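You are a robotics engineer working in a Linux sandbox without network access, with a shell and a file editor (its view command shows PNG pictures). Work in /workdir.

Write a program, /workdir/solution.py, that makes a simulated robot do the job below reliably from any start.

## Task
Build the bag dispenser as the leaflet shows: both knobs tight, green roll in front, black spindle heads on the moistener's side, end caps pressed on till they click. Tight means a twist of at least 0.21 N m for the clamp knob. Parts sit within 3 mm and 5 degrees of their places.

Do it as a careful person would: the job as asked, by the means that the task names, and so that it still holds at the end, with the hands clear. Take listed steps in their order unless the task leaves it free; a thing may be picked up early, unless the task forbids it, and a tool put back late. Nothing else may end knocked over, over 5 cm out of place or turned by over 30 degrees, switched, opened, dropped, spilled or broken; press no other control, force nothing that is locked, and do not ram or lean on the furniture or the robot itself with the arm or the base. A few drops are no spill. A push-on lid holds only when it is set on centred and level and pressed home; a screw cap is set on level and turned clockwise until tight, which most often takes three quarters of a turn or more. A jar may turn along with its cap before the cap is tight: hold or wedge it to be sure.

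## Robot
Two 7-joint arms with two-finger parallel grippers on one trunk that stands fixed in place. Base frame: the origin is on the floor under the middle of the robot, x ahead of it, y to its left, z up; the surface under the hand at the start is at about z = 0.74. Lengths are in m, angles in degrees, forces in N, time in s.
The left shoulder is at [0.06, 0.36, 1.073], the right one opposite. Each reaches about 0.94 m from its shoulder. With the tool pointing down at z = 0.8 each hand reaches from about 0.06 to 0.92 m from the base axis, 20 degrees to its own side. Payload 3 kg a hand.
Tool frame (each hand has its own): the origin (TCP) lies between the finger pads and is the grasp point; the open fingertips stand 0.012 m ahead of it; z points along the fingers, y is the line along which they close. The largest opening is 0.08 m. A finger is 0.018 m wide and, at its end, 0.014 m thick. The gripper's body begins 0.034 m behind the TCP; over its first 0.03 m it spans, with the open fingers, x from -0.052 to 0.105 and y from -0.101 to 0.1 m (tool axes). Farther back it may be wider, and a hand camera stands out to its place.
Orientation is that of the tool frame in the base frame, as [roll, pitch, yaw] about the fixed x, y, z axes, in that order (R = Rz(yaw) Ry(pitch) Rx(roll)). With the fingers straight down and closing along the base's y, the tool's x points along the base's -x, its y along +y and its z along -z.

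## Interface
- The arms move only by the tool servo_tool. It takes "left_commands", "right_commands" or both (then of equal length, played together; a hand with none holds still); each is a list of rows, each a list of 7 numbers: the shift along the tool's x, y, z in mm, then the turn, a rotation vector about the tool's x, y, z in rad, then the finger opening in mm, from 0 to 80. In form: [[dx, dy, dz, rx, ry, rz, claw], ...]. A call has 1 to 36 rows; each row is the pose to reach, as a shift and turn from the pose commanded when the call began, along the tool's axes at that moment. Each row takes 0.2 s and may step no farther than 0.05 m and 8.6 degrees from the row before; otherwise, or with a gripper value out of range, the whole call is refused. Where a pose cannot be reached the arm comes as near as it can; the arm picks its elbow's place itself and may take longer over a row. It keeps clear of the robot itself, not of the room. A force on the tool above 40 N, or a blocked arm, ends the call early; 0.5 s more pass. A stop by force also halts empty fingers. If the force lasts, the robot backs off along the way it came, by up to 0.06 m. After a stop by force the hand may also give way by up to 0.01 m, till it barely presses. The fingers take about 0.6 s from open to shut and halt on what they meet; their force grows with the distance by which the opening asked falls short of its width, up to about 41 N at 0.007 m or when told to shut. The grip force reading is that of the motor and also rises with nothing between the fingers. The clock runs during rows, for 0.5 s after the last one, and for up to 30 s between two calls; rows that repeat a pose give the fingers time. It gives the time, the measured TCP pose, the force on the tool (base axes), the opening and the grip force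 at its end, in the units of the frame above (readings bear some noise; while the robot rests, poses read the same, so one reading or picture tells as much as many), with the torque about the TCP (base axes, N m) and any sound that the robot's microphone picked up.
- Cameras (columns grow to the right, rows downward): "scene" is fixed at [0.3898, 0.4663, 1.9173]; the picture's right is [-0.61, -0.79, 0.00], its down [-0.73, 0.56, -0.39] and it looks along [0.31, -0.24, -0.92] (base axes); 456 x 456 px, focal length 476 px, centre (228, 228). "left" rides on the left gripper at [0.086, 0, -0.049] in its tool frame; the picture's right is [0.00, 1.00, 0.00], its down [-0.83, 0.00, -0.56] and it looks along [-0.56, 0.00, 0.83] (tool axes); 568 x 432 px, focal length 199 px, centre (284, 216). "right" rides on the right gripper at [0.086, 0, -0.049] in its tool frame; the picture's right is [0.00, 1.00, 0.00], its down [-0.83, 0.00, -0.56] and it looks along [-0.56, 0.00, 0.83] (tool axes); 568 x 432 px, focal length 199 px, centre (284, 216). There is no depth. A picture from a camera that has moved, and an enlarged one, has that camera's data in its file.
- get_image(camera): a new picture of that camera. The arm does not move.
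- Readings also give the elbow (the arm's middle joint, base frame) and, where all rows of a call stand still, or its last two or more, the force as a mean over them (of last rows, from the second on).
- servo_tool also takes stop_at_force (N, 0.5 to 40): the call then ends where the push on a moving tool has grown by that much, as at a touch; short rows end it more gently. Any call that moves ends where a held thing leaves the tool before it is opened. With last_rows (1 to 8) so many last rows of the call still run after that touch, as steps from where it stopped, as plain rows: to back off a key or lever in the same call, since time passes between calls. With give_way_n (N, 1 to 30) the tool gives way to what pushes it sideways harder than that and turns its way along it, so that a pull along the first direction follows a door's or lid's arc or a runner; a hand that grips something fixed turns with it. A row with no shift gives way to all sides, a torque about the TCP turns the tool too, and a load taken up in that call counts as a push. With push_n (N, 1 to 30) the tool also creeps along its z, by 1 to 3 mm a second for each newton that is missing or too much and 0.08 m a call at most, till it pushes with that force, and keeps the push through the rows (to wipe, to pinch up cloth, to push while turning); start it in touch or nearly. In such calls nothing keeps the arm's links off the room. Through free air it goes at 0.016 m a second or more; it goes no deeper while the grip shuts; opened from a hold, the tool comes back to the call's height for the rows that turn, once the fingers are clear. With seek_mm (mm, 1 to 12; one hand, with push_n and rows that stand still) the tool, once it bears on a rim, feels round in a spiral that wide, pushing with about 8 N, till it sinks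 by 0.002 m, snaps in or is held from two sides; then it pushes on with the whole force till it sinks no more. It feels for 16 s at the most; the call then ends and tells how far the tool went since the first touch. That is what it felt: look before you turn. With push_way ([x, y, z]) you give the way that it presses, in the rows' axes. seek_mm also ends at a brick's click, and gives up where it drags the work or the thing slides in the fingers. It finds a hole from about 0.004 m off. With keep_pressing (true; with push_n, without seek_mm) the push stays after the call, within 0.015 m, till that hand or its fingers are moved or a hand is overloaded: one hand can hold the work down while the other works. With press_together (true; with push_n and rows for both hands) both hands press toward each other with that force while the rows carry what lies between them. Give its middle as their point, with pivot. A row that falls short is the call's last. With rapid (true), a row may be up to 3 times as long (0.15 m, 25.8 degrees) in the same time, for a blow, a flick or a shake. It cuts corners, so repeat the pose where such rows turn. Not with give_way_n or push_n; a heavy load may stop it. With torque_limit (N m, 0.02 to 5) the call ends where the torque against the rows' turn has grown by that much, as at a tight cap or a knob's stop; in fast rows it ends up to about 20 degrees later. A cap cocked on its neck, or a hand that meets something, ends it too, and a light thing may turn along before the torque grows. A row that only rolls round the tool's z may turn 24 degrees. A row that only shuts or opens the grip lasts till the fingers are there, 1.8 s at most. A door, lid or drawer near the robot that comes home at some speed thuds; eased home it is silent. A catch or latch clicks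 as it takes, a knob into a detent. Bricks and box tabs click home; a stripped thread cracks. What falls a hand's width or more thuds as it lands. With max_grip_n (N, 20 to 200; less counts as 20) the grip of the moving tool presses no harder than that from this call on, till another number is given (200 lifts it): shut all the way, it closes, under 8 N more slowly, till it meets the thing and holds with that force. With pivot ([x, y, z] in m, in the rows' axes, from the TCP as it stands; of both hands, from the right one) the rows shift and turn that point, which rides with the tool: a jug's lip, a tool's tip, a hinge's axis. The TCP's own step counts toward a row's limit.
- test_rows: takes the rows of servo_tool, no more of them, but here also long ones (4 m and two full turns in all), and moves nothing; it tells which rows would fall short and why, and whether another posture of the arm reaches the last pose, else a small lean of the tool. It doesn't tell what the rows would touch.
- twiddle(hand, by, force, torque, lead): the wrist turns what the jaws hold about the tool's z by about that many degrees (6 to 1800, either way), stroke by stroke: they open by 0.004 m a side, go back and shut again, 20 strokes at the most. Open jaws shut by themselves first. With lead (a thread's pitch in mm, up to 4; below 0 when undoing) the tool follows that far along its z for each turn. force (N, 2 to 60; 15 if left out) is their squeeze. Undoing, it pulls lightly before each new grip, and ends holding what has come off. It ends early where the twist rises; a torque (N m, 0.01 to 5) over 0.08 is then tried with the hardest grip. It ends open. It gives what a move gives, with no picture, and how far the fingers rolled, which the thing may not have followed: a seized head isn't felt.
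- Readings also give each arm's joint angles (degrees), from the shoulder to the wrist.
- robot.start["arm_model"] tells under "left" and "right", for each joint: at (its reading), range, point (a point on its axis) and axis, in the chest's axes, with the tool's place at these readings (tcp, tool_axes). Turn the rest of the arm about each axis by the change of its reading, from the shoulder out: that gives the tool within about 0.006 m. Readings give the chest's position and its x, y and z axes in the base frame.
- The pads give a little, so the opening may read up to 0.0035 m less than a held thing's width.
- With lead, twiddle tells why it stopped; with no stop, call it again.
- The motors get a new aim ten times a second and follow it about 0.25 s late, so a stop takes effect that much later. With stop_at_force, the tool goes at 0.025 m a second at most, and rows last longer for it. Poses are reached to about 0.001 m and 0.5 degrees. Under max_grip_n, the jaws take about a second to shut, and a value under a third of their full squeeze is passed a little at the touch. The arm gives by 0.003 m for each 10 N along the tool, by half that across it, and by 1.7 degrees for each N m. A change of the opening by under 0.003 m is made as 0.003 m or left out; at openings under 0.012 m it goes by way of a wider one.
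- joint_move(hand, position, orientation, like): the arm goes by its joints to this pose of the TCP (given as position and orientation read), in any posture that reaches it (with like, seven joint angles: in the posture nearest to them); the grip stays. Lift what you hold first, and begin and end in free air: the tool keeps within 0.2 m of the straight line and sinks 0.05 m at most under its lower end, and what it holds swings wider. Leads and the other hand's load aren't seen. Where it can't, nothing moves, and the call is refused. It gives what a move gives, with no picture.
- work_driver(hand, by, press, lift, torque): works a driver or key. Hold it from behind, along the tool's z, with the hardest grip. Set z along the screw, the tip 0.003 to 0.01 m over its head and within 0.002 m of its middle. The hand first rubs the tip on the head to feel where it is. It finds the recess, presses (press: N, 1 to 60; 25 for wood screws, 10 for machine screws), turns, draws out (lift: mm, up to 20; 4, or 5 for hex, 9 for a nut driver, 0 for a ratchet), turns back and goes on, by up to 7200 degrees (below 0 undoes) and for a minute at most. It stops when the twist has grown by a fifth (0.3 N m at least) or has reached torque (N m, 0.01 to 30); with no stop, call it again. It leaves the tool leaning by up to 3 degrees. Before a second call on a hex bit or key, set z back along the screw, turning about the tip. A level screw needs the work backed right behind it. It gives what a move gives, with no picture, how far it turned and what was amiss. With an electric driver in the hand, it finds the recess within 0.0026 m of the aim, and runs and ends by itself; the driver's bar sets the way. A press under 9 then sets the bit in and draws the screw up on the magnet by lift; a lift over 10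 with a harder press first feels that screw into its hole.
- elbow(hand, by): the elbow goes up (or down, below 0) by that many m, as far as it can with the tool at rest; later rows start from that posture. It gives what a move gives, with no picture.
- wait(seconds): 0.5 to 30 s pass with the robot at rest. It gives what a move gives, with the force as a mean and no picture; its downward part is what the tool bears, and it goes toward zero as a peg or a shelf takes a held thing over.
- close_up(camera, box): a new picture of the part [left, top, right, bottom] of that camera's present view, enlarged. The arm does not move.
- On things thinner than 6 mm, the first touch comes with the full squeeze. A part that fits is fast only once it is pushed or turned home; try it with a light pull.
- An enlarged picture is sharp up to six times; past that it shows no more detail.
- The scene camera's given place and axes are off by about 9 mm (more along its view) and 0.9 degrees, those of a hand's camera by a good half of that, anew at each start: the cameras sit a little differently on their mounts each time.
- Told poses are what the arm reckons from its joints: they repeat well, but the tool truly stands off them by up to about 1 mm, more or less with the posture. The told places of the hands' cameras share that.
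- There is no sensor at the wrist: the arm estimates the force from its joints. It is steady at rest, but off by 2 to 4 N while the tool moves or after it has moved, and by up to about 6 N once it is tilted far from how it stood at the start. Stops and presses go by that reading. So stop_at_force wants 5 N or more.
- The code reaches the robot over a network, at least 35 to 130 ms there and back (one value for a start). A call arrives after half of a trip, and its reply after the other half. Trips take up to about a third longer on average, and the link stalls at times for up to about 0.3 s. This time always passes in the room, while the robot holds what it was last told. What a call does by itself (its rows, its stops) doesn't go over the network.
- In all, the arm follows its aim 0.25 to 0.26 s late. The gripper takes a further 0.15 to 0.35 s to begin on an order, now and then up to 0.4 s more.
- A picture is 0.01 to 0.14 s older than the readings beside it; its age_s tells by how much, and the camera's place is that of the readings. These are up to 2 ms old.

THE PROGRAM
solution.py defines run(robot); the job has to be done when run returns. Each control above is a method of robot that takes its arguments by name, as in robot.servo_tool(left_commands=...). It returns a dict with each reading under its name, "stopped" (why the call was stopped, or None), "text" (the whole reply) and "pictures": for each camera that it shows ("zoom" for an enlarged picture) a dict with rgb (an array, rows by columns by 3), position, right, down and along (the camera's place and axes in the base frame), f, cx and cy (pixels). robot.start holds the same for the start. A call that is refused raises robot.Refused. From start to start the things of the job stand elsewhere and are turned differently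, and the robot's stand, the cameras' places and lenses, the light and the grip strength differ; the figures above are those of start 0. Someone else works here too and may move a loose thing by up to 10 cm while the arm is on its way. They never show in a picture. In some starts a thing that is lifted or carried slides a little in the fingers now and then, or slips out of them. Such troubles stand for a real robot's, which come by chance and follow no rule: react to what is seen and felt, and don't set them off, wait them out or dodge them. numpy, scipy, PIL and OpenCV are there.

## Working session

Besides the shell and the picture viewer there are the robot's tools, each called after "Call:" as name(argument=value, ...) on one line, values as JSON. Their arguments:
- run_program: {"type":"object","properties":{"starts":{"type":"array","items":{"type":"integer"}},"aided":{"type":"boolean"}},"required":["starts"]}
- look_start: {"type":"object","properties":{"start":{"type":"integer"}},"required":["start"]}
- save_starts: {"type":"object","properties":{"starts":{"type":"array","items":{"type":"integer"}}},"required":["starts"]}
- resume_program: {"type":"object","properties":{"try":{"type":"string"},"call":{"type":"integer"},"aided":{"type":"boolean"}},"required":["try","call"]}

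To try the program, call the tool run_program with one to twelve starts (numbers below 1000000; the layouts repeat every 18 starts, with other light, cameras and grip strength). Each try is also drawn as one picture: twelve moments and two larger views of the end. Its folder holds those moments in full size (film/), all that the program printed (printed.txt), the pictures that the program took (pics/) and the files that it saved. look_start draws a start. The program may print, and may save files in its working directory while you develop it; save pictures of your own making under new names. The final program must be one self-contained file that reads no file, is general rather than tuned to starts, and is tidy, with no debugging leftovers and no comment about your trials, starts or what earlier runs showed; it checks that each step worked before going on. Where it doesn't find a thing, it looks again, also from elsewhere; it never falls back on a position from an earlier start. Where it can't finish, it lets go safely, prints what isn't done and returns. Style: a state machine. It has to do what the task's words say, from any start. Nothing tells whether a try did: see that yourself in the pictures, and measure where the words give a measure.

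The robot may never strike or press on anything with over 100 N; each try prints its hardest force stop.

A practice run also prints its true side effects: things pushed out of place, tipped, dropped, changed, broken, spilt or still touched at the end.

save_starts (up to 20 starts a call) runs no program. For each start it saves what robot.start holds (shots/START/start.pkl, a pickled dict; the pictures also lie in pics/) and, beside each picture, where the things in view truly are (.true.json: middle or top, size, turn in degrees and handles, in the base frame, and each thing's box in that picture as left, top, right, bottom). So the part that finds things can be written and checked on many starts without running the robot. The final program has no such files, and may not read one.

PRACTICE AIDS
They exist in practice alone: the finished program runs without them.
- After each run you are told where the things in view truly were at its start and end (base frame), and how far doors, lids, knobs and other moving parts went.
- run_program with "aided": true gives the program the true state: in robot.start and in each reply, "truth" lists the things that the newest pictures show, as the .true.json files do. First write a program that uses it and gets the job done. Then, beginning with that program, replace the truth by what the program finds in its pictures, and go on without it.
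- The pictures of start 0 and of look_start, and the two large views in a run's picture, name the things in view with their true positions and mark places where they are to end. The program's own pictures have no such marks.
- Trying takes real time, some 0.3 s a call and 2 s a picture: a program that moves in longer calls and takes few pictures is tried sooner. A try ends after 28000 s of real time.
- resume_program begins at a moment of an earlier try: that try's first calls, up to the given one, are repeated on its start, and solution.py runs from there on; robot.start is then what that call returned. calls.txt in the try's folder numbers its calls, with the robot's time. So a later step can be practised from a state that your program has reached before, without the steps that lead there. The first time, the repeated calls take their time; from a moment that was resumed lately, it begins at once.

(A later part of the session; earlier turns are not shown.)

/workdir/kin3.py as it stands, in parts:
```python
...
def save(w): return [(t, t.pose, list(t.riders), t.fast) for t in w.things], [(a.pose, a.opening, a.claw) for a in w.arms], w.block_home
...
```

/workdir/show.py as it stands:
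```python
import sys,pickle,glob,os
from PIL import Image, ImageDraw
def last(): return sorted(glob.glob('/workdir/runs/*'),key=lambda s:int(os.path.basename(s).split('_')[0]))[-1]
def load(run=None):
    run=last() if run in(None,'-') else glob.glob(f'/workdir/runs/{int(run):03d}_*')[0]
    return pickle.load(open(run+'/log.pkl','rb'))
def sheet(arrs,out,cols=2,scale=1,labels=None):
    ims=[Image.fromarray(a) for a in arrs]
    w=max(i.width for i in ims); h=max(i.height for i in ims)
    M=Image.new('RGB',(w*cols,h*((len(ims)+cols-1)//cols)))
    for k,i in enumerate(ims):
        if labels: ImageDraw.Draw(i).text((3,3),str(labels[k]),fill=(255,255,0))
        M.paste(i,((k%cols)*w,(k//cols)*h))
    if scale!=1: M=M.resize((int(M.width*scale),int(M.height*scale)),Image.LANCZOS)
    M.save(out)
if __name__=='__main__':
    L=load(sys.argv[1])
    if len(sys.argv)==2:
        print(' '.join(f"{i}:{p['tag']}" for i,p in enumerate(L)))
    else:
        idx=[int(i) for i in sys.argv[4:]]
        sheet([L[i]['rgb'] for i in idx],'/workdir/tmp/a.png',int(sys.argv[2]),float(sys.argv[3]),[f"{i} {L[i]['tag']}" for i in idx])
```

```bash
cd /workdir; cat src/h_build.py
```

```text
# ---------------------------------------------------------------- putting the parts together

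PITCH, SWING, TIGHT, ASTRIDE = 1.25, 15.0, 0.21, 16.2
GIVE, FINGER_PLAY = 0.3 * MM, 5.0


class Assembler(Hauler):
    block_home = None

    def sight(self, arm, spot, radius=0.05, part=None):
        """Measures a part or the load against the base, in a whole picture and a close one of a spot on the base."""
        self.base.move_to(flat(*self.base.pose[:2, 3], heading(self.base.pose[:3, 0])))
        views = [arm.look(), arm.look(apply(self.base.pose, np.array(spot) * MM), radius)]
        parts = [self.base] + [other for other in (part or arm.load,) if other]
        before = [part.pose for part in parts]
        fit(parts, views, self.things, ROUGH[2:] + FINE[2:], ASTRAY if part else AS_SEEN)
        log('   sight', *[f'{p.kind.name} {p.support:.2f} {D(inv(b) @ p.pose)}' for p, b in zip(parts, before)])  # DEV
        for part in parts:
            if part.support < LIKELY:
                raise Lost(part)

    def line_up(self, arm, place, like, offset, spot, radius=0.05):
        """Brings the load to an offset from its place on the base; gives the tool pose at the place itself."""
        for _ in range(3):
            self.sight(arm, spot, radius)
            tool = self.tool_for(arm, self.base.pose @ place, like)
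            goal = shifted(tool, self.base.pose[:3, :3] @ offset)
            distance = gap(arm.pose, goal)[0]
            arm.move(goal, step=0.008)
            arm.settle(goal)
            if distance < 1.5 * MM:
                break
        return tool

    def sink(self, arm, tool, force):
        """Lowers the load by touch; gives by how much it stays above its place."""
        arm.feel((tool[2, 3] - arm.pose[2, 3] - 3 * MM) * Z, force)
        log('   short', (inv(self.base.pose)[:3, :3] @ (arm.pose[:3, 3] - tool[:3, 3])) / MM)  # DEV
        return arm.pose[2, 3] - tool[2, 3]

    def drop_in(self, arm, tool):
        """Lowers a part onto its pins or into its ring, and feels round for them if it stays up; tells whether it is in."""
        if self.sink(arm, tool, 8) > 1.4 * MM:
            arm.play([arm.pose] * 4, push_n=10, seek_mm=3, push_way=(-arm.pose[2, :3]).tolist())
        return arm.pose[2, 3] - tool[2, 3] < 2.6 * MM

    def work_in(self, arm, tool):
        """Sways one end of a plate after the other into its notch and lowers it; tells whether it is in.

        Where it comes to rest on the notches' floors, its laps have missed the walls, and it is tried a little to either side.
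        """
        origin = frame((tool @ inv(arm.pose) @ arm.load.pose)[:3, 3], self.base.pose[:3, :3])

        def at(one_end, other_end):
            (aside, height), (yaw, pitch) = np.add(one_end, other_end) / 2, np.degrees(np.subtract(one_end, other_end) / (2 * WALL))
            return origin @ frame(np.array([0, aside, height]) * MM, rot(Z, yaw) @ rot(Y, -pitch)) @ inv(origin) @ tool

        rim = WALL_TOP - NOTCH_FLOOR
        swaying = [(3 * math.sin(k * math.pi / 4), rim + height) for k, height in enumerate(np.linspace(2, -3, 33))]
        waiting, caught = (0, rim + 4), (0, rim - 4)
        lowering = [at((0, rim + height), (0, rim + height)) for height in (9, 7, 5, 4)]
        if arm.play(lowering + [at(end, waiting) for end in swaying] + [at(caught, end) for end in swaying], stop_at_force=14)["stopped"]:
            return False
        for along in (0, 3, -3):
            arm.move(shifted(at(caught, caught), along * MM * self.base.pose[:3, 0]))
            short = self.sink(arm, tool, 16) / MM
            if not LAP - 3 < short < LAP + 4:
                break
        return short <= LAP - 3

    def seat(self, arm, place, like, entry, spot):
        """Lowers the load into its place on the base, where it begins to engage at a height of entry.

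        A part does not slide upward in the fingers, so the tool's place is taken to be hardly lower than planned.
        """
        lower = self.work_in if arm.load.kind in SLOTS else self.drop_in
        self.visit(arm, shifted(self.tool_for(arm, self.base.pose @ place, like), (entry + 0.018) * Z))
        for _ in range(3):
            tool = self.line_up(arm, place, like, (entry + 3 * MM) * Z, spot)
            tool = shifted(tool, max(0.0, like[2, 3] - 1 * MM - tool[2, 3]) * Z)
            if lower(arm, tool):
                return
            arm.move(shifted(tool, (entry + 0.006) * Z), step=0.005)
        raise Trouble(f"the {arm.load.kind.name} does not go into its place")

    def leave(self, arm, place, spot):
        """Lets go of a seated part and looks whether it has stayed in its place."""
        part = arm.load
        self.release(arm)
        part.pose = self.base.pose @ place
        self.sight(arm, spot, part=part)
        log('   left', part.kind.name, self.offset(part, place) / MM)  # DEV
        if np.linalg.norm(self.offset(part, place)) > 4 * MM:
            raise Trouble(f"the {part.kind.name} has not stayed in its place")
        self.mount(part, place)
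        return part

    def fetch(self, kind, place, **wishes):
        """Takes up a loose part of a kind so that it can go to a place on the base. One that has fallen comes first."""
        target = self.base.pose @ place
        parts = sorted(self.loose(kind), key=lambda part: gap(part.pose, target)[0])
        fallen = [part for part in parts if not upright(part) or clearance(part.shape, part.pose, self.base.shape, self.base.pose) < 3 * MM]
        parts = fallen[:1] or parts
        planners = [functools.partial(self.choose, part, target, **wishes) for part in parts]
        for _ in range(5):
            for part, planner in zip(parts, planners):
                plan = upright(part) and self.take(part, planner)
                if plan:
                    return part, plan
            plan = self.bring(parts[0], target, planners[0])
            if plan:
                return parts[0], plan
        raise Trouble(f"no hand can bring a {kind.name} to its place")

    def outward(self, side, lean=-90.0, aside=-1.0):
        """A test of whether a tool has its camera toward one end of the base, and leans and stands that way."""
        away, middle = side * self.base.pose[:3, 0], self.base.pose[:3, 3]
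        return lambda tool: (unit(tool[:2, 0]) @ away[:2] > 0.9 and abs(tool[2, 1]) < 0.1
                             and -tool[:3, 2] @ away >= math.sin(math.radians(lean)) and (tool[:3, 3] - middle) @ away > aside)

    def hand_for(self, side):
        return self.right if side > 0 else self.left

    def fit_cheek(self, side):
        place, spot = cheek_place(side), (side * 100, 0, 20)
        _, plan = self.fetch(CHEEK, place)
        self.seat(plan.arm, place, plan.place, 0.02, spot)
        self.leave(plan.arm, place, spot)

    def start_knob(self, side):
        arm, place = self.hand_for(side), knob_place(side) @ drawn(0, 0, THREAD)
        _, plan = self.fetch(KNOB, place, arms=[arm], needs=self.outward(side))
        self.seat(arm, place, plan.place, 0.008, (side * STUD, 0, 25))
        return self.leave(arm, place, (side * STUD, 0, 25))

    def turn_cheek(self, side):
        """Turns a cheek clockwise against its pins, between wide open fingers.

        The plates fit only on cheeks that are parallel, and this is the way that tightening a knob drags them.
        """
        def astride(turn, rise=0.0):
            return self.base.pose @ posture(np.array([side * WALL, 0, BASE_TOP + WALL_TOP + rise]) * MM, 90 + 90 * side + ASTRIDE + turn)

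        arm = self.hand_for(side)
        self.visit(arm, astride(6, 25), 80)
        self.sight(arm, (side * PIN, 0, 20))
        arm.move(astride(6), astride(2), step=0.008)
        arm.play([astride(turn) for turn in np.linspace(1.5, -4.5, 21)], torque_limit=0.3)
        log('   turned', D(inv(astride(0)) @ arm.pose))  # DEV
        arm.move(astride(6), astride(6, 25), step=0.008)
        self.fitted(CHEEK, cheek_place(side)).pose = self.base.pose @ cheek_place(side, SKEW)

    def over_knob(self, side):
        """The tool on a knob. It leans outward a little, so that the gripper's body clears the top of the cheek."""
        return self.stud_tool(self.base.pose, side, 90 + 90 * side, 50) @ frame(axes=rot(Y, -4))

    def wind(self, arm, home, swing=SWING):
        """Five short strokes, since the cheek leaves the hand no room for long ones; gives the last one's twist."""
        stroke = [(-swing, 37), (-swing, 0), (0, 0), (swing, 0), (swing, 0), (swing, 37), (0, 37)]
        arm.move(home)
        rows = [[0, 0, 0, 0, 0, math.radians(turn), claw] for turn, claw in (5 * stroke)[:-2]]
        stopped = arm.call("servo_tool", **{arm.name + "_commands": rows})["stopped"]
        gripped, width = arm.torque[2], arm.opening
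        arm.set_claw(37)
        if stopped or width < 0.024:
            raise Trouble("a knob cannot be turned")
        return gripped - arm.torque[2]

    def inspect(self, arm, part, place, spot, radius=0.04):
        """Measures by how much a mounted part is off its place, along the axes of the base."""
        self.base.riders.remove(part)
        try:
            self.sight(arm, spot, radius, part)
        finally:
            self.base.riders.append(part)
        return self.offset(part, place)

    def tighten(self, knob, side):
        """Winds a knob down until it is on its seat and holds against the twist, or sinks no more."""
        arm, place, spot = self.hand_for(side), knob_place(side), (side * STUD, 0, 30)
        self.visit(arm, shifted(self.over_knob(side), 0.03 * Z), 42)
        heights, twists = [self.inspect(arm, knob, place, spot)[2] / MM], []
        while len(twists) < 26:
            for _ in range(int(np.clip(heights[-1] / PITCH * 2.4, 1, 3))):
                twists.append(self.wind(arm, self.over_knob(side)))
            heights.append(self.inspect(arm, knob, place, spot)[2] / MM)
            log('   wound', np.array(heights), np.array(twists))  # DEV
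            holds = len(twists) > 2 and np.median(twists[-3:]) > TIGHT
            stalled = len(heights) > 4 and heights[-5] - heights[-1] < 0.6
            if heights[-1] < 0.8 and (holds or stalled):
                knob.pose = self.base.pose @ place
                return arm.move(self.over_knob(side), shifted(self.over_knob(side), 0.06 * Z), step=0.015)
        raise Trouble("a knob does not come tight")

    def splay(self):
        """The angle by which the left cheek is turned against the right one, seen from over the middle of the base."""
        self.visit(self.left, self.base.pose @ posture(np.array([30, 0, 215]) * MM, 0), 80)
        views, headings = [self.left.look(self.base.middle + 0.05 * Z, 0.115)], []
        fit([self.base], views, self.things, ROUGH[2:] + FINE[2:], AS_SEEN)
        for side in (1, -1):
            cheek, poses = self.fitted(CHEEK, cheek_place(side)), [self.base.pose @ cheek_place(side, skew) for skew in (SKEW, 0, -SKEW)]
            fit_best(cheek, poses, views, self.things, FINE + FINE[3:], AS_SEEN)
            headings.append(heading(cheek.pose[:3, 0]))
            log('   skew', round(wrap(headings[-1] - heading(self.base.pose[:3, 0]), 180), 2), round(cheek.support, 2))  # DEV
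            cheek.pose = poses[0]
        log('   splay', round(wrap(headings[1] - headings[0], 180), 2))  # DEV
        return wrap(headings[1] - headings[0], 180)

    def loosen(self, side):
        arm, knob = self.hand_for(side), self.fitted(KNOB, knob_place(side))
        self.visit(arm, shifted(self.over_knob(side), 0.03 * Z), 42)
        self.sight(arm, (side * STUD, 0, 30))
        knob.fast = False
        for _ in range(2):
            self.wind(arm, self.over_knob(side), -SWING)
        arm.move(self.over_knob(side), shifted(self.over_knob(side), 0.06 * Z), step=0.015)

    def hold_roll(self, kind, y):
        arm, place = self.left, drawn(0, y, AXIS + 1)
        _, plan = self.fetch(kind, place, arms=[arm], needs=self.outward(-1, 10, 0.015))
        self.visit(arm, shifted(self.tool_for(arm, self.base.pose @ place, plan.place), 0.075 * Z))
        tool = self.line_up(arm, place, plan.place, 0.066 * Z, (-WALL, y, 80))
        arm.move(tool, step=0.01)
        arm.settle(tool, 0.5 * MM)

    def thread(self, place, like):
        """Pushes the spindle in the right hand through both cheeks.

        Its tip is measured beside the hole, where the plain cheek lies behind it.
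        """
        arm, along, y = self.right, self.base.pose[:3, 0], place[1, 3] / MM
        beside = np.array([0.153, math.copysign(0.016, y), 0])
        self.visit(arm, shifted(self.tool_for(arm, self.base.pose @ place, like), self.base.pose[:3, :3] @ (beside + 0.01 * X)))
        for _ in range(3):
            tool = self.line_up(arm, place, like, beside, (WALL, 1.2 * y, AXIS), 0.035)
            ready = shifted(tool, 0.152 * along)
            arm.move(ready, step=0.008)
            arm.settle(ready)
            for force in (7, 9, 11):
                if not arm.feel(tool[:3, 3] + 0.005 * along - arm.pose[:3, 3], force, 4.5 * MM)["stopped"]:
                    if self.measure(arm, arm.load) and self.offset(arm.load, place)[0] < 0.012:
                        return arm.feel(-(self.offset(arm.load, place)[0] + 2 * MM) * along, 7)
                    arm.call("elbow", hand=arm.other.name, by=-0.05)  # the other arm may be in the way
                    break
            arm.move(shifted(ready, 0.005 * along), step=0.008)
        raise Trouble("a spindle does not go through")

    def hang_roll(self, kind, y):
        """The left hand holds a roll between the cheeks while the right hand pushes a spindle through it."""
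        self.hold_roll(kind, y)
        roll = self.left.load
        spindle, plan = self.fetch(SPINDLE, spindle_place(y), arms=[self.right], needs=self.outward(1, 10))
        self.thread(spindle_place(y), plan.place)
        self.mount(spindle, spindle_place(y))
        self.mount(roll, roll_place(y))
        self.release(self.right)
        self.release(self.left)

    def centre_roll(self, roll, y):
        """Slides a roll along its spindle to the middle between the cheeks; the camera looks straight down on its end."""
        arm = self.left
        over = lambda x, z: self.base.pose @ posture(np.array([x, y, z]) * MM, 0)
        for _ in range(4):
            self.visit(arm, over(35, AXIS + 70), 60)
            miss = self.inspect(arm, roll, roll_place(y), (-40, y, AXIS + 20), 0.045)[0] / MM
            if abs(miss) < 1.2:
                return
            arm.move(over(miss, AXIS + 60), over(miss, AXIS + 6), step=0.01)
            arm.set_claw(0)
            arm.move(over(0, AXIS + 7), step=0.002)
            arm.set_claw(60)
            roll.pose = self.base.pose @ roll_place(y)
            arm.move(over(0, AXIS + 70), step=0.015)
        raise Trouble(f"the {roll.kind.name} does not stay in the middle")

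    def back_up(self, side, y, end):
        """Brings a hand's shut fingers up against one end of a spindle."""
        arm = self.hand_for(side)
        behind = lambda rise: self.base.pose @ posture(np.array([side * (end + 15), y, AXIS + 2 + rise]) * MM, 90 + 90 * side)
        arm.set_claw(0)
        self.travel(arm, behind(30))
        self.sight(arm, (side * WALL, y, AXIS))
        arm.move(behind(0), step=0.01)
        arm.feel(-side * 0.009 * self.base.pose[:3, 0], 6)

    def set_cap(self, y):
        """Slips a cap over the tip of a spindle, while the right hand keeps the spindle from backing out.

        It stops short of the catch, since a cap that is let go under pressure can spring off.
        """
        arm, place, along = self.left, cap_place(y), self.base.pose[:3, 0]
        cap, plan = self.fetch(CAP, place, arms=[arm], needs=self.outward(-1))
        self.travel(arm, shifted(self.tool_for(arm, self.base.pose @ place, plan.place), -0.03 * along))
        self.back_up(1, y, HEAD_END)
        for force in (8, 12, 16):
            self.line_up(arm, place, plan.place, -0.019 * X, (-75, y, AXIS), 0.035)
            arm.feel((0.019 - 1.8 * MM) * along, force)
            log('   cap', self.offset(cap, place) / MM)  # DEV
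            if self.offset(cap, place)[0] > -4.5 * MM:
                return self.leave(arm, place @ drawn(-CAP_SNAP - 1, 0, 0), (-75, y, AXIS))
            arm.move(shifted(arm.pose, -0.018 * along), step=0.005)
        raise Trouble("a cap does not go over its spindle")

    def squeeze(self):
        """Both hands press toward each other, harder and harder, until a cap is heard to snap home."""
        for force in (8, 14, 19, 23, 26, 29, 32, 34, 36, 38, 40, 44, 50):
            shifts = [GIVE * (arm.force + arm.side * force * self.base.pose[:3, 0]) for arm in self.arms]
            reply = self.left.call("servo_tool", **{arm.name + "_commands": arm.rows([shifted(arm.pose, shift)] * 3, arm.pose)
                                                    for arm, shift in zip(self.arms, shifts)})
            log('   squeeze', force, self.left.force, self.right.force, (inv(self.base.pose) @ self.left.pose)[:3, 3] / MM, (inv(self.base.pose) @ self.right.pose)[:3, 3] / MM)  # DEV
            snapped = any(sound in str(reply.get("heard")) for sound in ("snap", "click"))
            if snapped or reply["stopped"]:
                break
        for _ in range(2):
            shifts = [GIVE * arm.force - arm.side * 2 * MM * self.base.pose[:3, 0] for arm in self.arms]
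            self.left.call("servo_tool", **{arm.name + "_commands": arm.rows([shifted(arm.pose, shift)] * 3, arm.pose)
                                            for arm, shift in zip(self.arms, shifts)})
        return snapped

    def press_cap(self, cap, y):
        """Presses a cap home between the shut fingers of both hands."""
        if gap(self.right.pose, self.base.pose @ spindle_place(y))[0] > 0.035:
            self.back_up(1, y, HEAD_END)
        self.back_up(-1, y, CAP_END + CAP_SNAP)
        snapped = self.squeeze()
        for arm in self.arms:
            arm.move(shifted(arm.pose, 0.04 * Z), step=0.015)
        miss = self.inspect(self.left, cap, cap_place(y), (-75, y, AXIS))[0] / MM
        log('   cap', snapped, miss)  # DEV
        if not snapped and miss < -CAP_SNAP:
            raise Trouble("a cap does not click home")

    def slide_block(self, y, z, by):
        """Sets open fingers side by side at a place on the plate block and moves them across its length.

        They rise a little as they go, so that their friction cannot wedge the block against the table.
        """
        block = self.block

        def tool(lean, ahead=0.0, rise=0.0):
            return block.pose @ posture(np.array([0, y + ahead, z + rise]) * MM, 90, (lean, 0, 0))

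        options = [(max(arm.strain(tool(lean)), arm.strain(tool(lean, by))) + lean / 400, arm, lean)
                   for arm in self.arms for lean in (14, 20, 26, 32, 38) if self.room(arm, tool(lean), 0.08) > 1 * MM]
        if not options:
            raise Trouble("no hand can get at the plate block")
        _, arm, lean = min(options, key=lambda option: option[0])
        self.visit(arm, tool(lean) @ drawn(0, 0, -HOVER / MM), 80)
        if not self.measure(arm, block, ROUGH):
            raise Lost(block)
        self.block_home = block.pose if self.block_home is None else self.block_home
        way = math.copysign(1, by)
        start, under_way, end = tool(lean), tool(lean, 15 * way, 3), tool(lean, by, 5)
        log('slide', by, lean, P(start))  # DEV
        arm.move(start, step=0.01)
        arm.play(arm.between(start, under_way, 0.005) + arm.between(under_way, end, 0.005), stop_at_force=25)
        by = (inv(block.pose) @ arm.pose)[1, 3] / MM - y
        eased = tool(lean, by - 4 * way, 5)
        arm.move(eased, eased @ drawn(0, 0, -HOVER / MM), step=0.012)
        block.move_to(block.pose @ drawn(0, by - FINGER_PLAY * way, 0))
        if not self.measure(arm, block, WIDE):
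            raise Lost(block)

    def draw_near(self, plate, place):
        """Hooks behind the tongue bar and draws the block nearer, if a plate in it is out of easy reach."""
        block, stands = self.block, self.block.pose
        for way in range(0, 160 if plate in block.riders else 0, 10):
            block.move_to(stands @ drawn(0, -way, 0))
            plan = self.choose(plate, self.base.pose @ place)
            block.move_to(stands)
            if plan and plan.arm.strain(plan.pick) < (0.6 if way else 0.85):
                if way:
                    self.slide_block(-9, 38, -way - FINGER_PLAY)
                return

    def push_back(self):
        """Pushes the block back to where it stood before it was drawn near."""
        for _ in range(3):
            way = 0 if self.block_home is None else (inv(self.block.pose) @ self.block_home)[1, 3] / MM
            if way < 15:
                return
            self.slide_block(-68, 19, way + FINGER_PLAY)
        raise Trouble("the plate block does not go back to its place")

    def fit_plate(self, kind, side):
        _, plan = self.fetch(kind, plate_place(side))
        spot = math.copysign(WALL, plan.place[:3, 0] @ self.base.pose[:3, 0]), side * NOTCH, 90
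        self.seat(plan.arm, plate_place(side), plan.place, 0.028, spot)
        self.leave(plan.arm, plate_place(side), spot)

    def fit_moistener(self):
        _, plan = self.fetch(MOISTENER, MOISTENER_PLACE)
        self.seat(plan.arm, MOISTENER_PLACE, plan.place, 0.007, (*RING, 14))
        self.leave(plan.arm, MOISTENER_PLACE, (*RING, 14))
```

```bash
cd /workdir; grep -n "" runs/077_start183/calls.txt | sed -n 912,930p | cut -c1-260; python3 off.py 77.183 3 0.8 raw 261 262 263 264 265 266
```

```text
912:912 2259.4 s servo_tool
913:913 2260.5 s servo_tool
914:914 2261.5 s servo_tool
915:915 2262.6 s servo_tool
916:916 2262.7 s get_image
917:917 2262.9 s close_up
918:918 2264.7 s servo_tool
919:919 2265.7 s servo_tool
920:920 2266.8 s servo_tool
921:921 2267.9 s servo_tool
922:922 2271.0 s servo_tool
923:923 2272.7 s servo_tool
924:924 2274.6 s servo_tool
925:925 2274.8 s get_image
926:926 2274.9 s close_up
927:927 2277.2 s servo_tool
928:928 2278.9 s servo_tool
929:929 2279.0 s get_image
930:930 2279.2 s close_up
```

View /workdir/tmp/a.png

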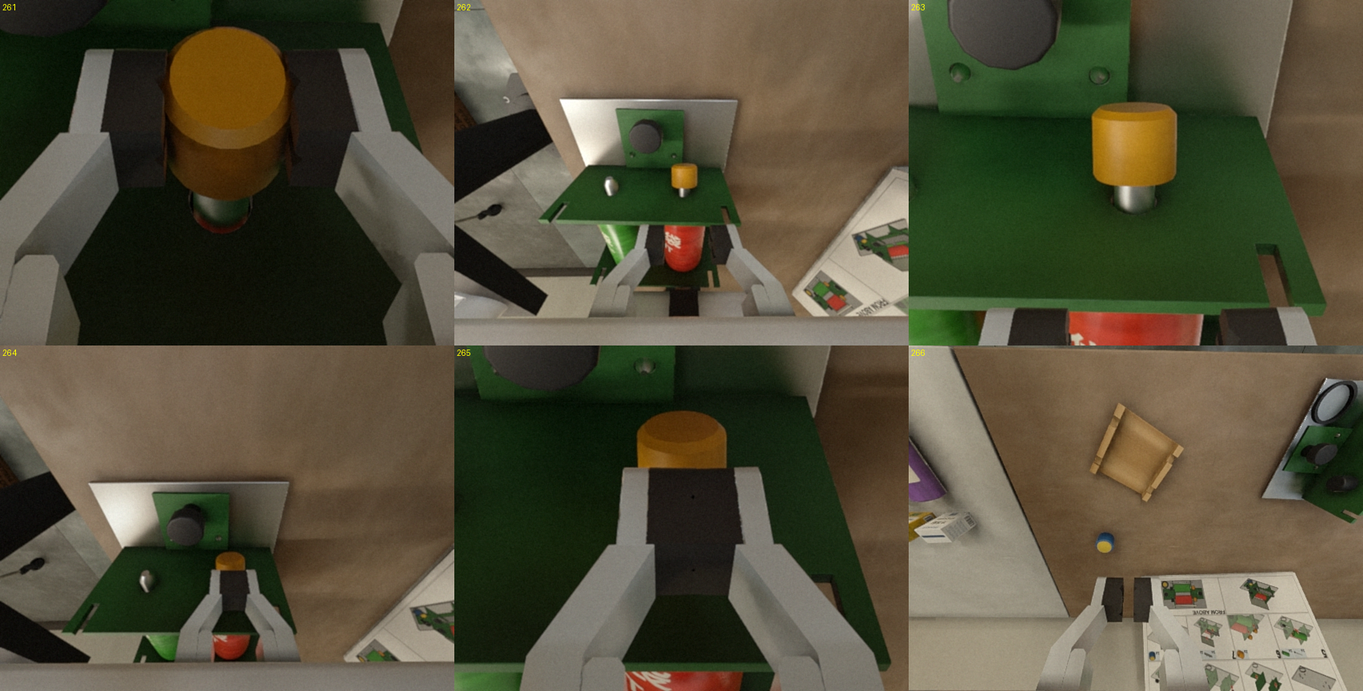

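```bash
cd /workdir; grep -ah "left end cap \[\| cap \[" runs/07[5-7]*/log.txt runs/06[7-9]*/log.txt | sed 's/  */ /g' | cut -c1-80 | awk '{$1="";$2="";$3="";print}' | paste - - | head -80; grep -n "CAP_SNAP\|CAP_END\|HEAD_END" src/*.py | head; grep -n "def cap_place" -A3 src/*.py; grep -n "^CAP\b\|^CAP =" -A6 src/*.py
```

```text
   stock end cap [638. 500. 751.5] [638. 500. 751.5] [ 0. 0. 17.] 0	   stock end cap [649.2 457.2 751.5] [649.2 457.2 751.5] [ 0. 0. -0
   trials end cap [0.32 0.32 0.37 0.68 0.38 0.33 0.36 0.28 0.46 0.8	   trials end cap [0.88 0.39 0.27 0.38 0.24 0.29 0.59 0.3 0.28 0.43
   trials end cap [0.8 0.4]	   trials end cap [0.82 0.44]
   trials end cap [0.86 0.39 0.32 0.35 0.24 0.29 0.59 0.29 0.25 0.4	   trials end cap [0.88 0.42 0.26 0.42 0.26 0.31 0.6 0.31 0.26 0.39
   trials end cap [0.83 0.43]	   cap [-1.91 0.12 0.02]
   left end cap [0.98 0.11 1.57]	   trials end cap [0.37 0.19 0.16 0.53 0.26 0.28 0.33 0.24 0.24 0.8
   trials end cap [0.86 0.41 0.23 0.41 0.22 0.32 0.59 0.3 0.25 0.4	   trials end cap [0.73 0.35]
   cap [-3.25 0.17 0.26]	   left end cap [-0.76 -0.25 1.99]
   stock end cap [593. 473. 751.5] [593. 473. 751.5] [ 0. 0. 87.4] 0.62	   stock end cap [647.5 504. 751.5] [647.5 504. 751.5] [0. 0. 0.7] 0.38
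   stock end cap [592.9 473.1 751.5] [592.9 473.1 751.5] [ 0. 0. 87.	   stock end cap [648.2 503.7 751.5] [648.2 503.7 751.5] [0. 0. 3.6]
   trials end cap [0.67 0.35 0.29 0.32 0.28 0.45 0.9 0.46 0.35 0.2	   trials end cap [0.85 0.35 0.28 0.35 0.24 0.31 0.58 0.27 0.26 0.
   trials end cap [0.79 0.39]	   cap [-2.26 0.12 0.32]
   left end cap [ 0.99 -0.03 1.68]	   trials end cap [0.42 0.24 0.44 0.42 0.27 0.26 0.34 0.3 0.89 0.8
   trials end cap [0.85 0.41 0.28 0.35 0.25 0.3 0.58 0.29 0.25 0.3	   trials end cap [0.81 0.4 ]
   cap [-2.55 -0.73 0.25]	   left end cap [-0.72 -0.44 1.71]
   stock end cap [660.4 502.3 751.5] [660.4 502.3 751.5] [ 0. 0. 87.7]	   stock end cap [615.6 541.7 751.5] [615.6 541.7 751.5] [ 0. 0. 83.1]
   stock end cap [660.6 501.6 751.5] [660.6 501.6 751.5] [ 0. 0. 86.	   stock end cap [615.6 541.3 751.5] [615.6 541.3 751.5] [ 0. 0. 83.
   trials end cap [0.61 0.42 0.25 0.31 0.32 0.29 0.84 0.43 0.25 0.	   trials end cap [0.86 0.43 0.26 0.33 0.21 0.26 0.59 0.26 0.24 0.
   trials end cap [0.78 0.44]	   cap [-1.21 0.15 0.17]
   left end cap [ 0.94 -0.22 1.26]	   trials end cap [0.58 0.29 0.32 0.32 0.24 0.44 0.88 0.29 0.32 0.
   trials end cap [0.84 0.42 0.25 0.32 0.19 0.27 0.6 0.27 0.22 0.3	   trials end cap [0.82 0.43]
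   cap [-2.21 0.23 0.32]	   left end cap [-0.16 -0.22 1.65]
   stock end cap [628.2 458. 751.5] [628.2 458. 751.5] [0. 0. 8.6] 0.47	   stock end cap [647. 501.7 751.5] [647. 501.7 751.5] [ 0. 0. 12.6] 0.
   trials end cap [0.35 0.17 0.18 0.55 0.27 0.23 0.32 0.24 0.29 0.	   trials end cap [0.84 0.41 0.29 0.33 0.24 0.26 0.6 0.27 0.26 0.3
   trials end cap [0.79 0.41]	   cap [-1.25 -0.16 0.15]
   left end cap [ 1.43 -0.11 1.88]	   trials end cap [0.42 0.29 0.21 0.42 0.38 0.19 0.36 0.27 0.19 0.
   trials end cap [0.83 0.44 0.26 0.32 0.22 0.26 0.58 0.26 0.22 0.	   trials end cap [0.72 0.32]
   cap [-3.02 -0.1 0.6 ]	   left end cap [-0.98 -0.08 1.84]
   stock end cap [702.4 114.2 797.1] [702.4 114.2 797.1] [ 0.2 -0.	   stock end cap [630.9 117.1 797.4] [630.9 117.1 797.4] [ 0.1 0.3
   stock end cap [679.5 466.4 751.5] [679.5 466.4 751.5] [0. 0. 1.9] 0.	   stock end cap [672.6 416.6 751.5] [672.6 416.6 751.5] [ 0. 0. -5.3]
   stock end cap [679.7 466.5 751.5] [679.7 466.5 751.5] [0. 0. 1.2]	   stock end cap [672.4 416.3 751.5] [672.4 416.3 751.5] [ 0. 0. -6.
   stock end cap [680.1 466.7 751.5] [680.1 466.7 751.5] [0. 0. 1.	   stock end cap [672.9 416.6 751.5] [672.9 416.6 751.5] [ 0. 0. -
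   trials end cap [0.41 0.22 0.46 0.42 0.25 0.27 0.37 0.28 0.84 0.	   trials end cap [0.82 0.44 0.37 0.37 0.25 0.32 0.56 0.34 0.28 0.
   trials end cap [0. 0. 0.]	   trials end cap [0. 0. 0.]
   trials end cap [0.36 0.43 0.34 0.46 0.57 0.47 0.35 0.41 0.29 0.	   stock end cap [680.6 466.8 751.5] [680.6 466.8 751.5] [0. 0. 0.
   stock end cap [752.2 388.4 751.5] [752.2 388.4 751.5] [ 0. 0. -	   trials end cap [0.36 0.24 0.25 0.61 0.22 0.29 0.41 0.29 0.37 0.
   trials end cap [0.86 0.47 0.38 0.41 0.31 0.33 0.62 0.39 0.32 0.	   trials end cap [0.77 0.42]
   cap [-0.84 -0.15 0.02]	   left end cap [ 1.5 -0.13 1.57]
   trials end cap [0.89 0.26 0.36 0.37 0.32 0.34 0.57 0.28 0.3 0.3	   trials end cap [0.86 0.23 0.2 0.4 0.19 0.19 0.53 0.16 0.19 0.51
   trials end cap [0.88 0.49 0.35 0.38 0.28 0.33 0.62 0.36 0.34 0.	   trials end cap [0.84 0.5 ]
   cap [-2.28 -0.44 0.37]	   left end cap [-0.75 -0.14 1.62]
   stock end cap [657.2 543.8 751.5] [657.2 543.8 751.5] [ 0. 0. -2.8]	   stock end cap [584.2 440.9 751.5] [584.2 440.9 751.5] [ 0. 0. -5.6]
   trials end cap [0.33 0.21 0.45 0.49 0.23 0.22 0.31 0.22 0.85 0.	   trials end cap [0.88 0.46 0.23 0.3 0.23 0.29 0.59 0.32 0.23 0.3
   trials end cap [0.77 0.43]	   cap [-2.82 -0.08 0.18]
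   left end cap [0.45 0.05 0.99]	   trials end cap [0.38 0.24 0.18 0.61 0.29 0.19 0.39 0.26 0.26 0.
   trials end cap [0.86 0.42 0.24 0.34 0.23 0.29 0.57 0.32 0.24 0.	   trials end cap [0.79 0.41]
   cap [-1.92 0.58 -0.13]	   left end cap [-0.01 -0.47 1.32]
   stock end cap [783.8 439.3 751.5] [783.8 439.3 751.5] [ 0. 0. -22.5]	   stock end cap [726.7 475.4 751.5] [726.7 475.4 751.5] [0. 0. 5.3] 0.
   stock end cap [784.2 439.6 751.5] [784.2 439.6 751.5] [ 0. 0. -21	   stock end cap [726.7 475. 751.5] [726.7 475. 751.5] [0. 0. 5.6] 0
   trials end cap [0.35 0.26 0.24 0.46 0.32 0.25 0.32 0.3 0.29 0.7	   trials end cap [0.38 0.29 0.19 0.57 0.35 0.3 0.38 0.31 0.27 0.8
   trials end cap [0.85 0.37 0.29 0.38 0.27 0.28 0.57 0.28 0.27 0.	   trials end cap [0.78 0.44]
   cap [-1.27 -0.12 0.33]	   left end cap [ 1. -0.2 0.87]
   trials end cap [0.86 0.32 0.31 0.34 0.28 0.3 0.53 0.28 0.29 0.4	   trials end cap [0.84 0.4 ]
   trials end cap [0.89 0.46]	   trials end cap [0.85 0.37 0.35 0.35 0.28 0.26 0.55 0.28 0.26 0.
   trials end cap [0.86 0.42 0.29 0.41 0.28 0.32 0.57 0.31 0.26 0.	   trials end cap [0.83 0.52]
   cap [-2.22 0.25 0.31]	   left end cap [ 0.23 -0.28 0.97]
   stock end cap [686.7 211.1 797.4] [686.7 211.1 797.4] [ 0.1 -0.	   stock end cap [615.1 214.2 797.1] [615.1 214.2 797.1] [ -0. -0.
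   stock end cap [821.9 526.8 751.5] [821.9 526.8 751.5] [ 0. 0. 89.7]	   stock end cap [600.8 554.8 751.5] [600.8 554.8 751.5] [ 0. 0. 110.1]
   stock end cap [821.7 526. 751.5] [821.7 526. 751.5] [ 0. 0. 86.8]	   stock end cap [600.8 554.5 751.5] [600.8 554.5 751.5] [ 0. 0. 110.
   stock end cap [821.6 526.1 751.5] [821.6 526.1 751.5] [ 0. 0. 86.	   stock end cap [600.8 554.7 751.5] [600.8 554.7 751.5] [ 0. 0. 112
   stock end cap [821.7 525.4 751.5] [821.7 525.4 751.5] [ 0. 0. 89.	   stock end cap [600.9 554.5 751.5] [600.9 554.5 751.5] [ 0. 0. 111
   stock end cap [821.6 525.6 751.5] [821.6 525.6 751.5] [ 0. 0. 8	   stock end cap [600.6 554.7 751.5] [600.6 554.7 751.5] [ 0. 0. 1
   stock end cap [821.5 526.3 751.5] [821.5 526.3 751.5] [ 0. 0. 8	   stock end cap [600.7 554. 751.5] [600.7 554. 751.5] [ 0. 0. 110
   stock end cap [822.1 526.8 751.5] [822.1 526.8 751.5] [ 0. 0. 9	   stock end cap [600.5 554.8 751.5] [600.5 554.8 751.5] [ 0. 0. 1
   stock end cap [822.2 526.9 751.5] [822.2 526.9 751.5] [ 0. 0. 9	   stock end cap [600.8 554.8 751.5] [600.8 554.8 751.5] [ 0. 0. 1
   stock end cap [821.7 526.1 751.5] [821.7 526.1 751.5] [ 0. 0. 9	   stock end cap [600.9 553.9 751.5] [600.9 553.9 751.5] [ 0. 0. 1
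   stock end cap [822.2 526.5 751.5] [822.2 526.5 751.5] [ 0. 0. 9	   stock end cap [600.8 554.7 751.5] [600.8 554.7 751.5] [ 0. 0. 1
   stock end cap [821.7 525.7 751.5] [821.7 525.7 751.5] [ 0. 0. 9	   stock end cap [600.8 554.8 751.5] [600.8 554.8 751.5] [ 0. 0. 1
   stock end cap [821.8 526.3 751.5] [821.8 526.3 751.5] [ 0. 0. 8	   stock end cap [600.6 553.7 751.5] [600.6 553.7 751.5] [ 0. 0. 1
   stock end cap [722. 530.3 751.5] [722. 530.3 751.5] [0. 0. 7.3] 0.43	   stock end cap [758.8 432.5 751.5] [758.8 432.5 751.5] [0. 0. 9.6] 0.
   stock end cap [722. 530.2 751.5] [722. 530.2 751.5] [0. 0. 7.9] 0	   stock end cap [758.6 431.9 751.5] [758.6 431.9 751.5] [ 0. 0. 11.
   stock end cap [722.1 530.2 751.5] [722.1 530.2 751.5] [0. 0. 8.7]	   stock end cap [758.8 432.3 751.5] [758.8 432.3 751.5] [ 0. 0. 12.
   trials end cap [0.49 0.32 0.36 0.5 0.37 0.4 0.47 0.41 0.44 0.81	   trials end cap [0.49 0.34 0.32 0.62 0.38 0.37 0.44 0.42 0.39 0.
   trials end cap [0.85 0.52 0.41 0.39 0.37 0.4 0.65 0.42 0.4 0.46	   trials end cap [0.75 0.44]
   cap [-2.1 0. 0.27]	   left end cap [ 0.9 -0.42 1.4 ]
   trials end cap [0.87 0.32 0.36 0.49 0.32 0.27 0.63 0.43 0.35 0.	   trials end cap [0.82 0.41 0.35 0.47 0.38 0.31 0.64 0.39 0.37 0.
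   trials end cap [0.85 0.45 0.45 0.41 0.39 0.4 0.64 0.44 0.39 0.4	   trials end cap [0.87 0.56]
   cap [-2.23 -0.31 0.66]	   left end cap [-0. -0.33 1.64]
   stock end cap [693.6 173.6 797.4] [693.6 173.6 797.4] [ -0.1 0	   stock end cap [621.7 172.1 797.6] [621.7 172.1 797.6] [ -0.3 0
   stock end cap [648.8 607.7 751.5] [648.8 607.7 751.5] [ 0. 0. 64.8]	   stock end cap [763.5 503.9 751.5] [763.5 503.9 751.5] [ 0. 0. -51.]
src/e_world.py:6:AXIS, HEAD_END, CAP_END, CAP_SNAP = BASE_TOP + HOLE[1], 85.0, 87.0, 2.3
src/e_world.py:24:    return drawn(HEAD_END - 20, y, AXIS, 180)
src/e_world.py:28:    return drawn(10 - CAP_END, y, AXIS - 0.7)
src/h_build.py:296:        self.back_up(1, y, HEAD_END)
src/h_build.py:302:                return self.leave(arm, place @ drawn(-CAP_SNAP - 1, 0, 0), (-75, y, AXIS))
src/h_build.py:325:            self.back_up(1, y, HEAD_END)
src/h_build.py:326:        self.back_up(-1, y, CAP_END + CAP_SNAP)
src/h_build.py:332:        if not snapped and miss < -CAP_SNAP:
src/e_world.py:27:def cap_place(y):
src/e_world.py-28-    return drawn(10 - CAP_END, y, AXIS - 0.7)
src/e_world.py-29-
src/e_world.py-30-
src/c_vision.py:26:CAP = Kind("end cap", draw_cap(), (LEVEL, -0.4, CLOCK), falls=tipped(Y, NO_TURN, 90, -90))
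src/c_vision.py-27-TONGUE = Kind("tongue bar", draw_tongue(), (LEVEL, 0, HALF_ROUND), falls=PLATE_FALLS)
src/c_vision.py-28-NOTICE = Kind("notice plate", draw_plate([(78, 75)], 5), (LEVEL, 0, HALF_ROUND), falls=PLATE_FALLS)
src/c_vision.py-29-MOISTENER = Kind("moistener", draw_moistener(), (LEVEL, 0, NO_TURN), falls=tipped(Y, CLOCK, 90) + tipped(Y, NO_TURN, 180))
src/c_vision.py-30-REST = Kind("spindle rest", draw_rest(False), (LEVEL, 0, HALF_ROUND[:9]), (LEVEL, 0, HALF_ROUND[9:]))
src/c_vision.py-31-FULL_REST = Kind("spindle rest", draw_rest(True), (LEVEL, 0, ALL_ROUND))
src/c_vision.py-32-BLOCK = Kind("plate block", draw_block(False), (LEVEL, 0, HALF_ROUND))
```

```bash
cd /workdir; cat src/i_job.py
```

```text
# ---------------------------------------------------------------- the job

class State(enum.Enum):
    SURVEY = "find all the parts"
    BASE = "turn the base toward the robot"
    CHEEKS = "set the cheeks on the base"
    KNOBS = "screw both knobs tight"
    ROLLS = "hang the rolls on their spindles"
    CAPS = "press the end caps on"
    PLATES = "set the notice plate and the tongue bar in their notches"
    MOISTENER = "put the moistener in its ring"
    INSPECT = "check the finished dispenser"
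    RECOVER = "clear the hands"
    GIVE_UP = "stop safely"
    END = "end"


STEPS = list(State)[1:list(State).index(State.INSPECT) + 1]
PATIENCE, MOST_HAULS, MOST_RESETS = 8, 30, 3
MOST_SPLAY = 0.6
SHARPNESS = (1, 1, 0.35)  # from above, heights are measured less well than places


class Job(Assembler):
    """The state machine. Each state skips what is already done, so after any trouble the job begins again at SURVEY."""

    def __init__(self, robot):
        super().__init__(robot)
        self.setbacks = collections.Counter()
        self.step, self.hauls, self.resets = STEPS[0], 0, 0

    def run(self):
        state = State.SURVEY
        while state is not State.END:
            self.step = state if state in STEPS else self.step
            log('STATE', state.name)  # DEV
            try:
                state = getattr(self, "on_" + state.name.lower())()
            except Exception as trouble:
                print(f"While trying to {state.value}: {trouble}.")
                if not isinstance(trouble, Trouble): import traceback; log('CRASH', traceback.format_exc())  # DEV
                log('TROUBLE', state.name, trouble)  # DEV
                stage = state, len(self.base.riders) if self.base else 0
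                self.setbacks[stage] += 1
                state = State.RECOVER if self.setbacks[stage] < PATIENCE else State.GIVE_UP
            if self.base: snap(self, state.name)  # DEV

    def on_survey(self):
        failures = sum(count for (state, _), count in self.setbacks.items() if state is State.SURVEY)
        views = self.tour(0.04 * (0, 1, -1)[failures % 3])
        missing = self.retake_stock(views) if self.base else self.take_stock(views)
        report(self)  # DEV
        if missing:
            raise Trouble("not found: " + ", ".join(kind.name for kind in missing))
        return State.BASE

    def on_base(self):
        if self.base.riders or self.square_base():
            return State.CHEEKS
        self.hauls += 1
        return State.BASE if self.hauls < MOST_HAULS else State.GIVE_UP

    def on_cheeks(self):
        for side in (1, -1):
            if not self.fitted(CHEEK, cheek_place(side)):
                self.fit_cheek(side)
        return State.KNOBS

    def on_knobs(self):
        for side in (1, -1):
            knob = self.fitted(KNOB, knob_place(side)) or self.start_knob(side)
            if not knob.fast:
                self.turn_cheek(side)
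                self.tighten(knob, side)
                knob.fast = True
        if self.resets < MOST_RESETS and self.loose(RED_ROLL):
            splay = self.splay()
            if abs(splay) > MOST_SPLAY:
                self.resets += 1
                self.loosen(-1 if splay > 0 else 1)
                return State.KNOBS
        return State.ROLLS

    def on_rolls(self):
        for kind, y in ROLLS:
            if not self.fitted(kind, roll_place(y)):
                self.hang_roll(kind, y)
        return State.CAPS

    def on_caps(self):
        for _, y in ROLLS:
            cap = self.fitted(CAP, cap_place(y)) or self.set_cap(y)
            if not cap.fast:
                self.press_cap(cap, y)
                cap.fast = True
        for kind, y in ROLLS:
            roll = self.fitted(kind, roll_place(y))
            if not roll.fast:
                self.centre_roll(roll, y)
                roll.fast = True
        return State.PLATES

    def on_plates(self):
        for kind, side in PLATES:
            if not self.fitted(kind, plate_place(side)):
                self.draw_near(self.all_of(kind)[0], plate_place(side))
                self.fit_plate(kind, side)
        self.push_back()
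        return State.MOISTENER

    def on_moistener(self):
        if not self.fitted(MOISTENER, MOISTENER_PLACE):
            self.fit_moistener()
        return State.INSPECT

    def on_inspect(self):
        """Looks at the dispenser from both ends and measures every part against the base."""
        views = []
        for side in (1, -1):
            arm = self.hand_for(side)
            self.visit(arm, self.base.pose @ posture(np.array([side * 90, 0, 190]) * MM, 90 + 90 * side), 80)
            views.append(arm.look())
            self.park(arm)
        fit([self.base], views, self.things, ROUGH[2:] + FINE[2:], AS_SEEN)
        for kind, place in PLACES:
            part = self.fitted(kind, place)
            fit_best(part, perches(kind, part.pose), views, self.things, ROUGH[2:] + FINE[2:], ASTRAY)
            miss = self.offset(part, place)
            stands_high = kind in SLOTS and miss[2] > LAP / 4 * MM
            log('   final', part.kind.name, round(part.support, 2), miss / MM)  # DEV
            part.pose = self.base.pose @ place
            if stands_high or part.support < LIKELY or np.linalg.norm(miss * SHARPNESS) > 3 * MM:
                raise Lost(part)
        print("The dispenser is built.")
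        return State.END

    def empty_first(self):
        return sorted(self.arms, key=lambda arm: arm.load is not None)

    def clear(self, arm):
        if arm.load:
            self.unload(arm)
        elif arm.pose[2, 3] < TABLE + 0.16:
            self.release(arm)
        self.park(arm)

    def set_down_anyhow(self, arm):
        """Lowers a load for which no place was found onto whatever is under it, and lets go."""
        if arm.load:
            arm.feel((TABLE - arm.pose[2, 3]) * Z, 7)
            self.release(arm)
            self.park(arm)

    def on_recover(self):
        for arm in self.empty_first():
            self.clear(arm)
        return State.SURVEY

    def on_give_up(self):
        print("Not done: " + "; ".join(step.value for step in STEPS[STEPS.index(self.step):]) + ".")
        for arm, way in itertools.product(self.empty_first(), (self.clear, self.set_down_anyhow)):
            try:
                way(arm)
            except Exception as trouble:
                print(f"While trying to clear the {arm.name} hand: {trouble}.")
        return State.END


def run(robot):
    Job(robot).run()
```

```bash
cd /workdir; for d in runs/06[6-9]* runs/07*; do grep -a -B2 "left end cap \[" $d/log.txt | grep -a "sight\|left end cap \[" | sed 's/  */ /g; s/\[ /[/g' | awk '/sight/{s=$0; sub(/.*end cap /,"",s); split(s,a," "); sup=a[1]} /left end cap \[/{t=$0; sub(/.*end cap /,"",t); printf "%s %s  ", sup, t}'; done | sed 's/\]  /]\n/g' | sort -n | awk 'NR<=12'; echo; python3 off.py 77.183 3 0.9 263 265 261 >/dev/null; grep -a "left end cap \[" runs/076_start174/log.txt | cut -c1-60
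```

```text
0.39 [0.74 -0.32 0.36]
0.78 [1.16 -0.26 1.67]
0.80 [-0.63 -0.64 1.42]
0.80 [-1.9 -0.24 2.09]
0.81 [1.3 -0.1 1.62]
0.82 [-0.26 -0.41 2.05]
0.82 [-0.79 -0.3 2.23]
0.82 [-1.91 0.22 1.44]
0.82 [0.66 -0.14 2.06]
0.82 [1.78 -0.2 1.78]
0.83 [-0.11 -0.54 1.63]
0.83 [-0.98 -0.08 1.84]

[490 1162s v134]    left end cap [ 0.99 -0.03  1.68]
[536 1233s v149]    left end cap [-0.72 -0.44  1.71]
```

```bash
cd /workdir; cp tmp/a.png tmp/b.png; python3 off.py 76.174 3 0.9 133 135 131 >/dev/null; python3 -c "
from PIL import Image
a=Image.open('tmp/b.png');b=Image.open('tmp/a.png')
c=Image.new('RGB',(max(a.width,b.width),a.height+b.height));c.paste(a,(0,0));c.paste(b,(0,a.height));c.save('tmp/c.png')"
```

```text
(no output)
```

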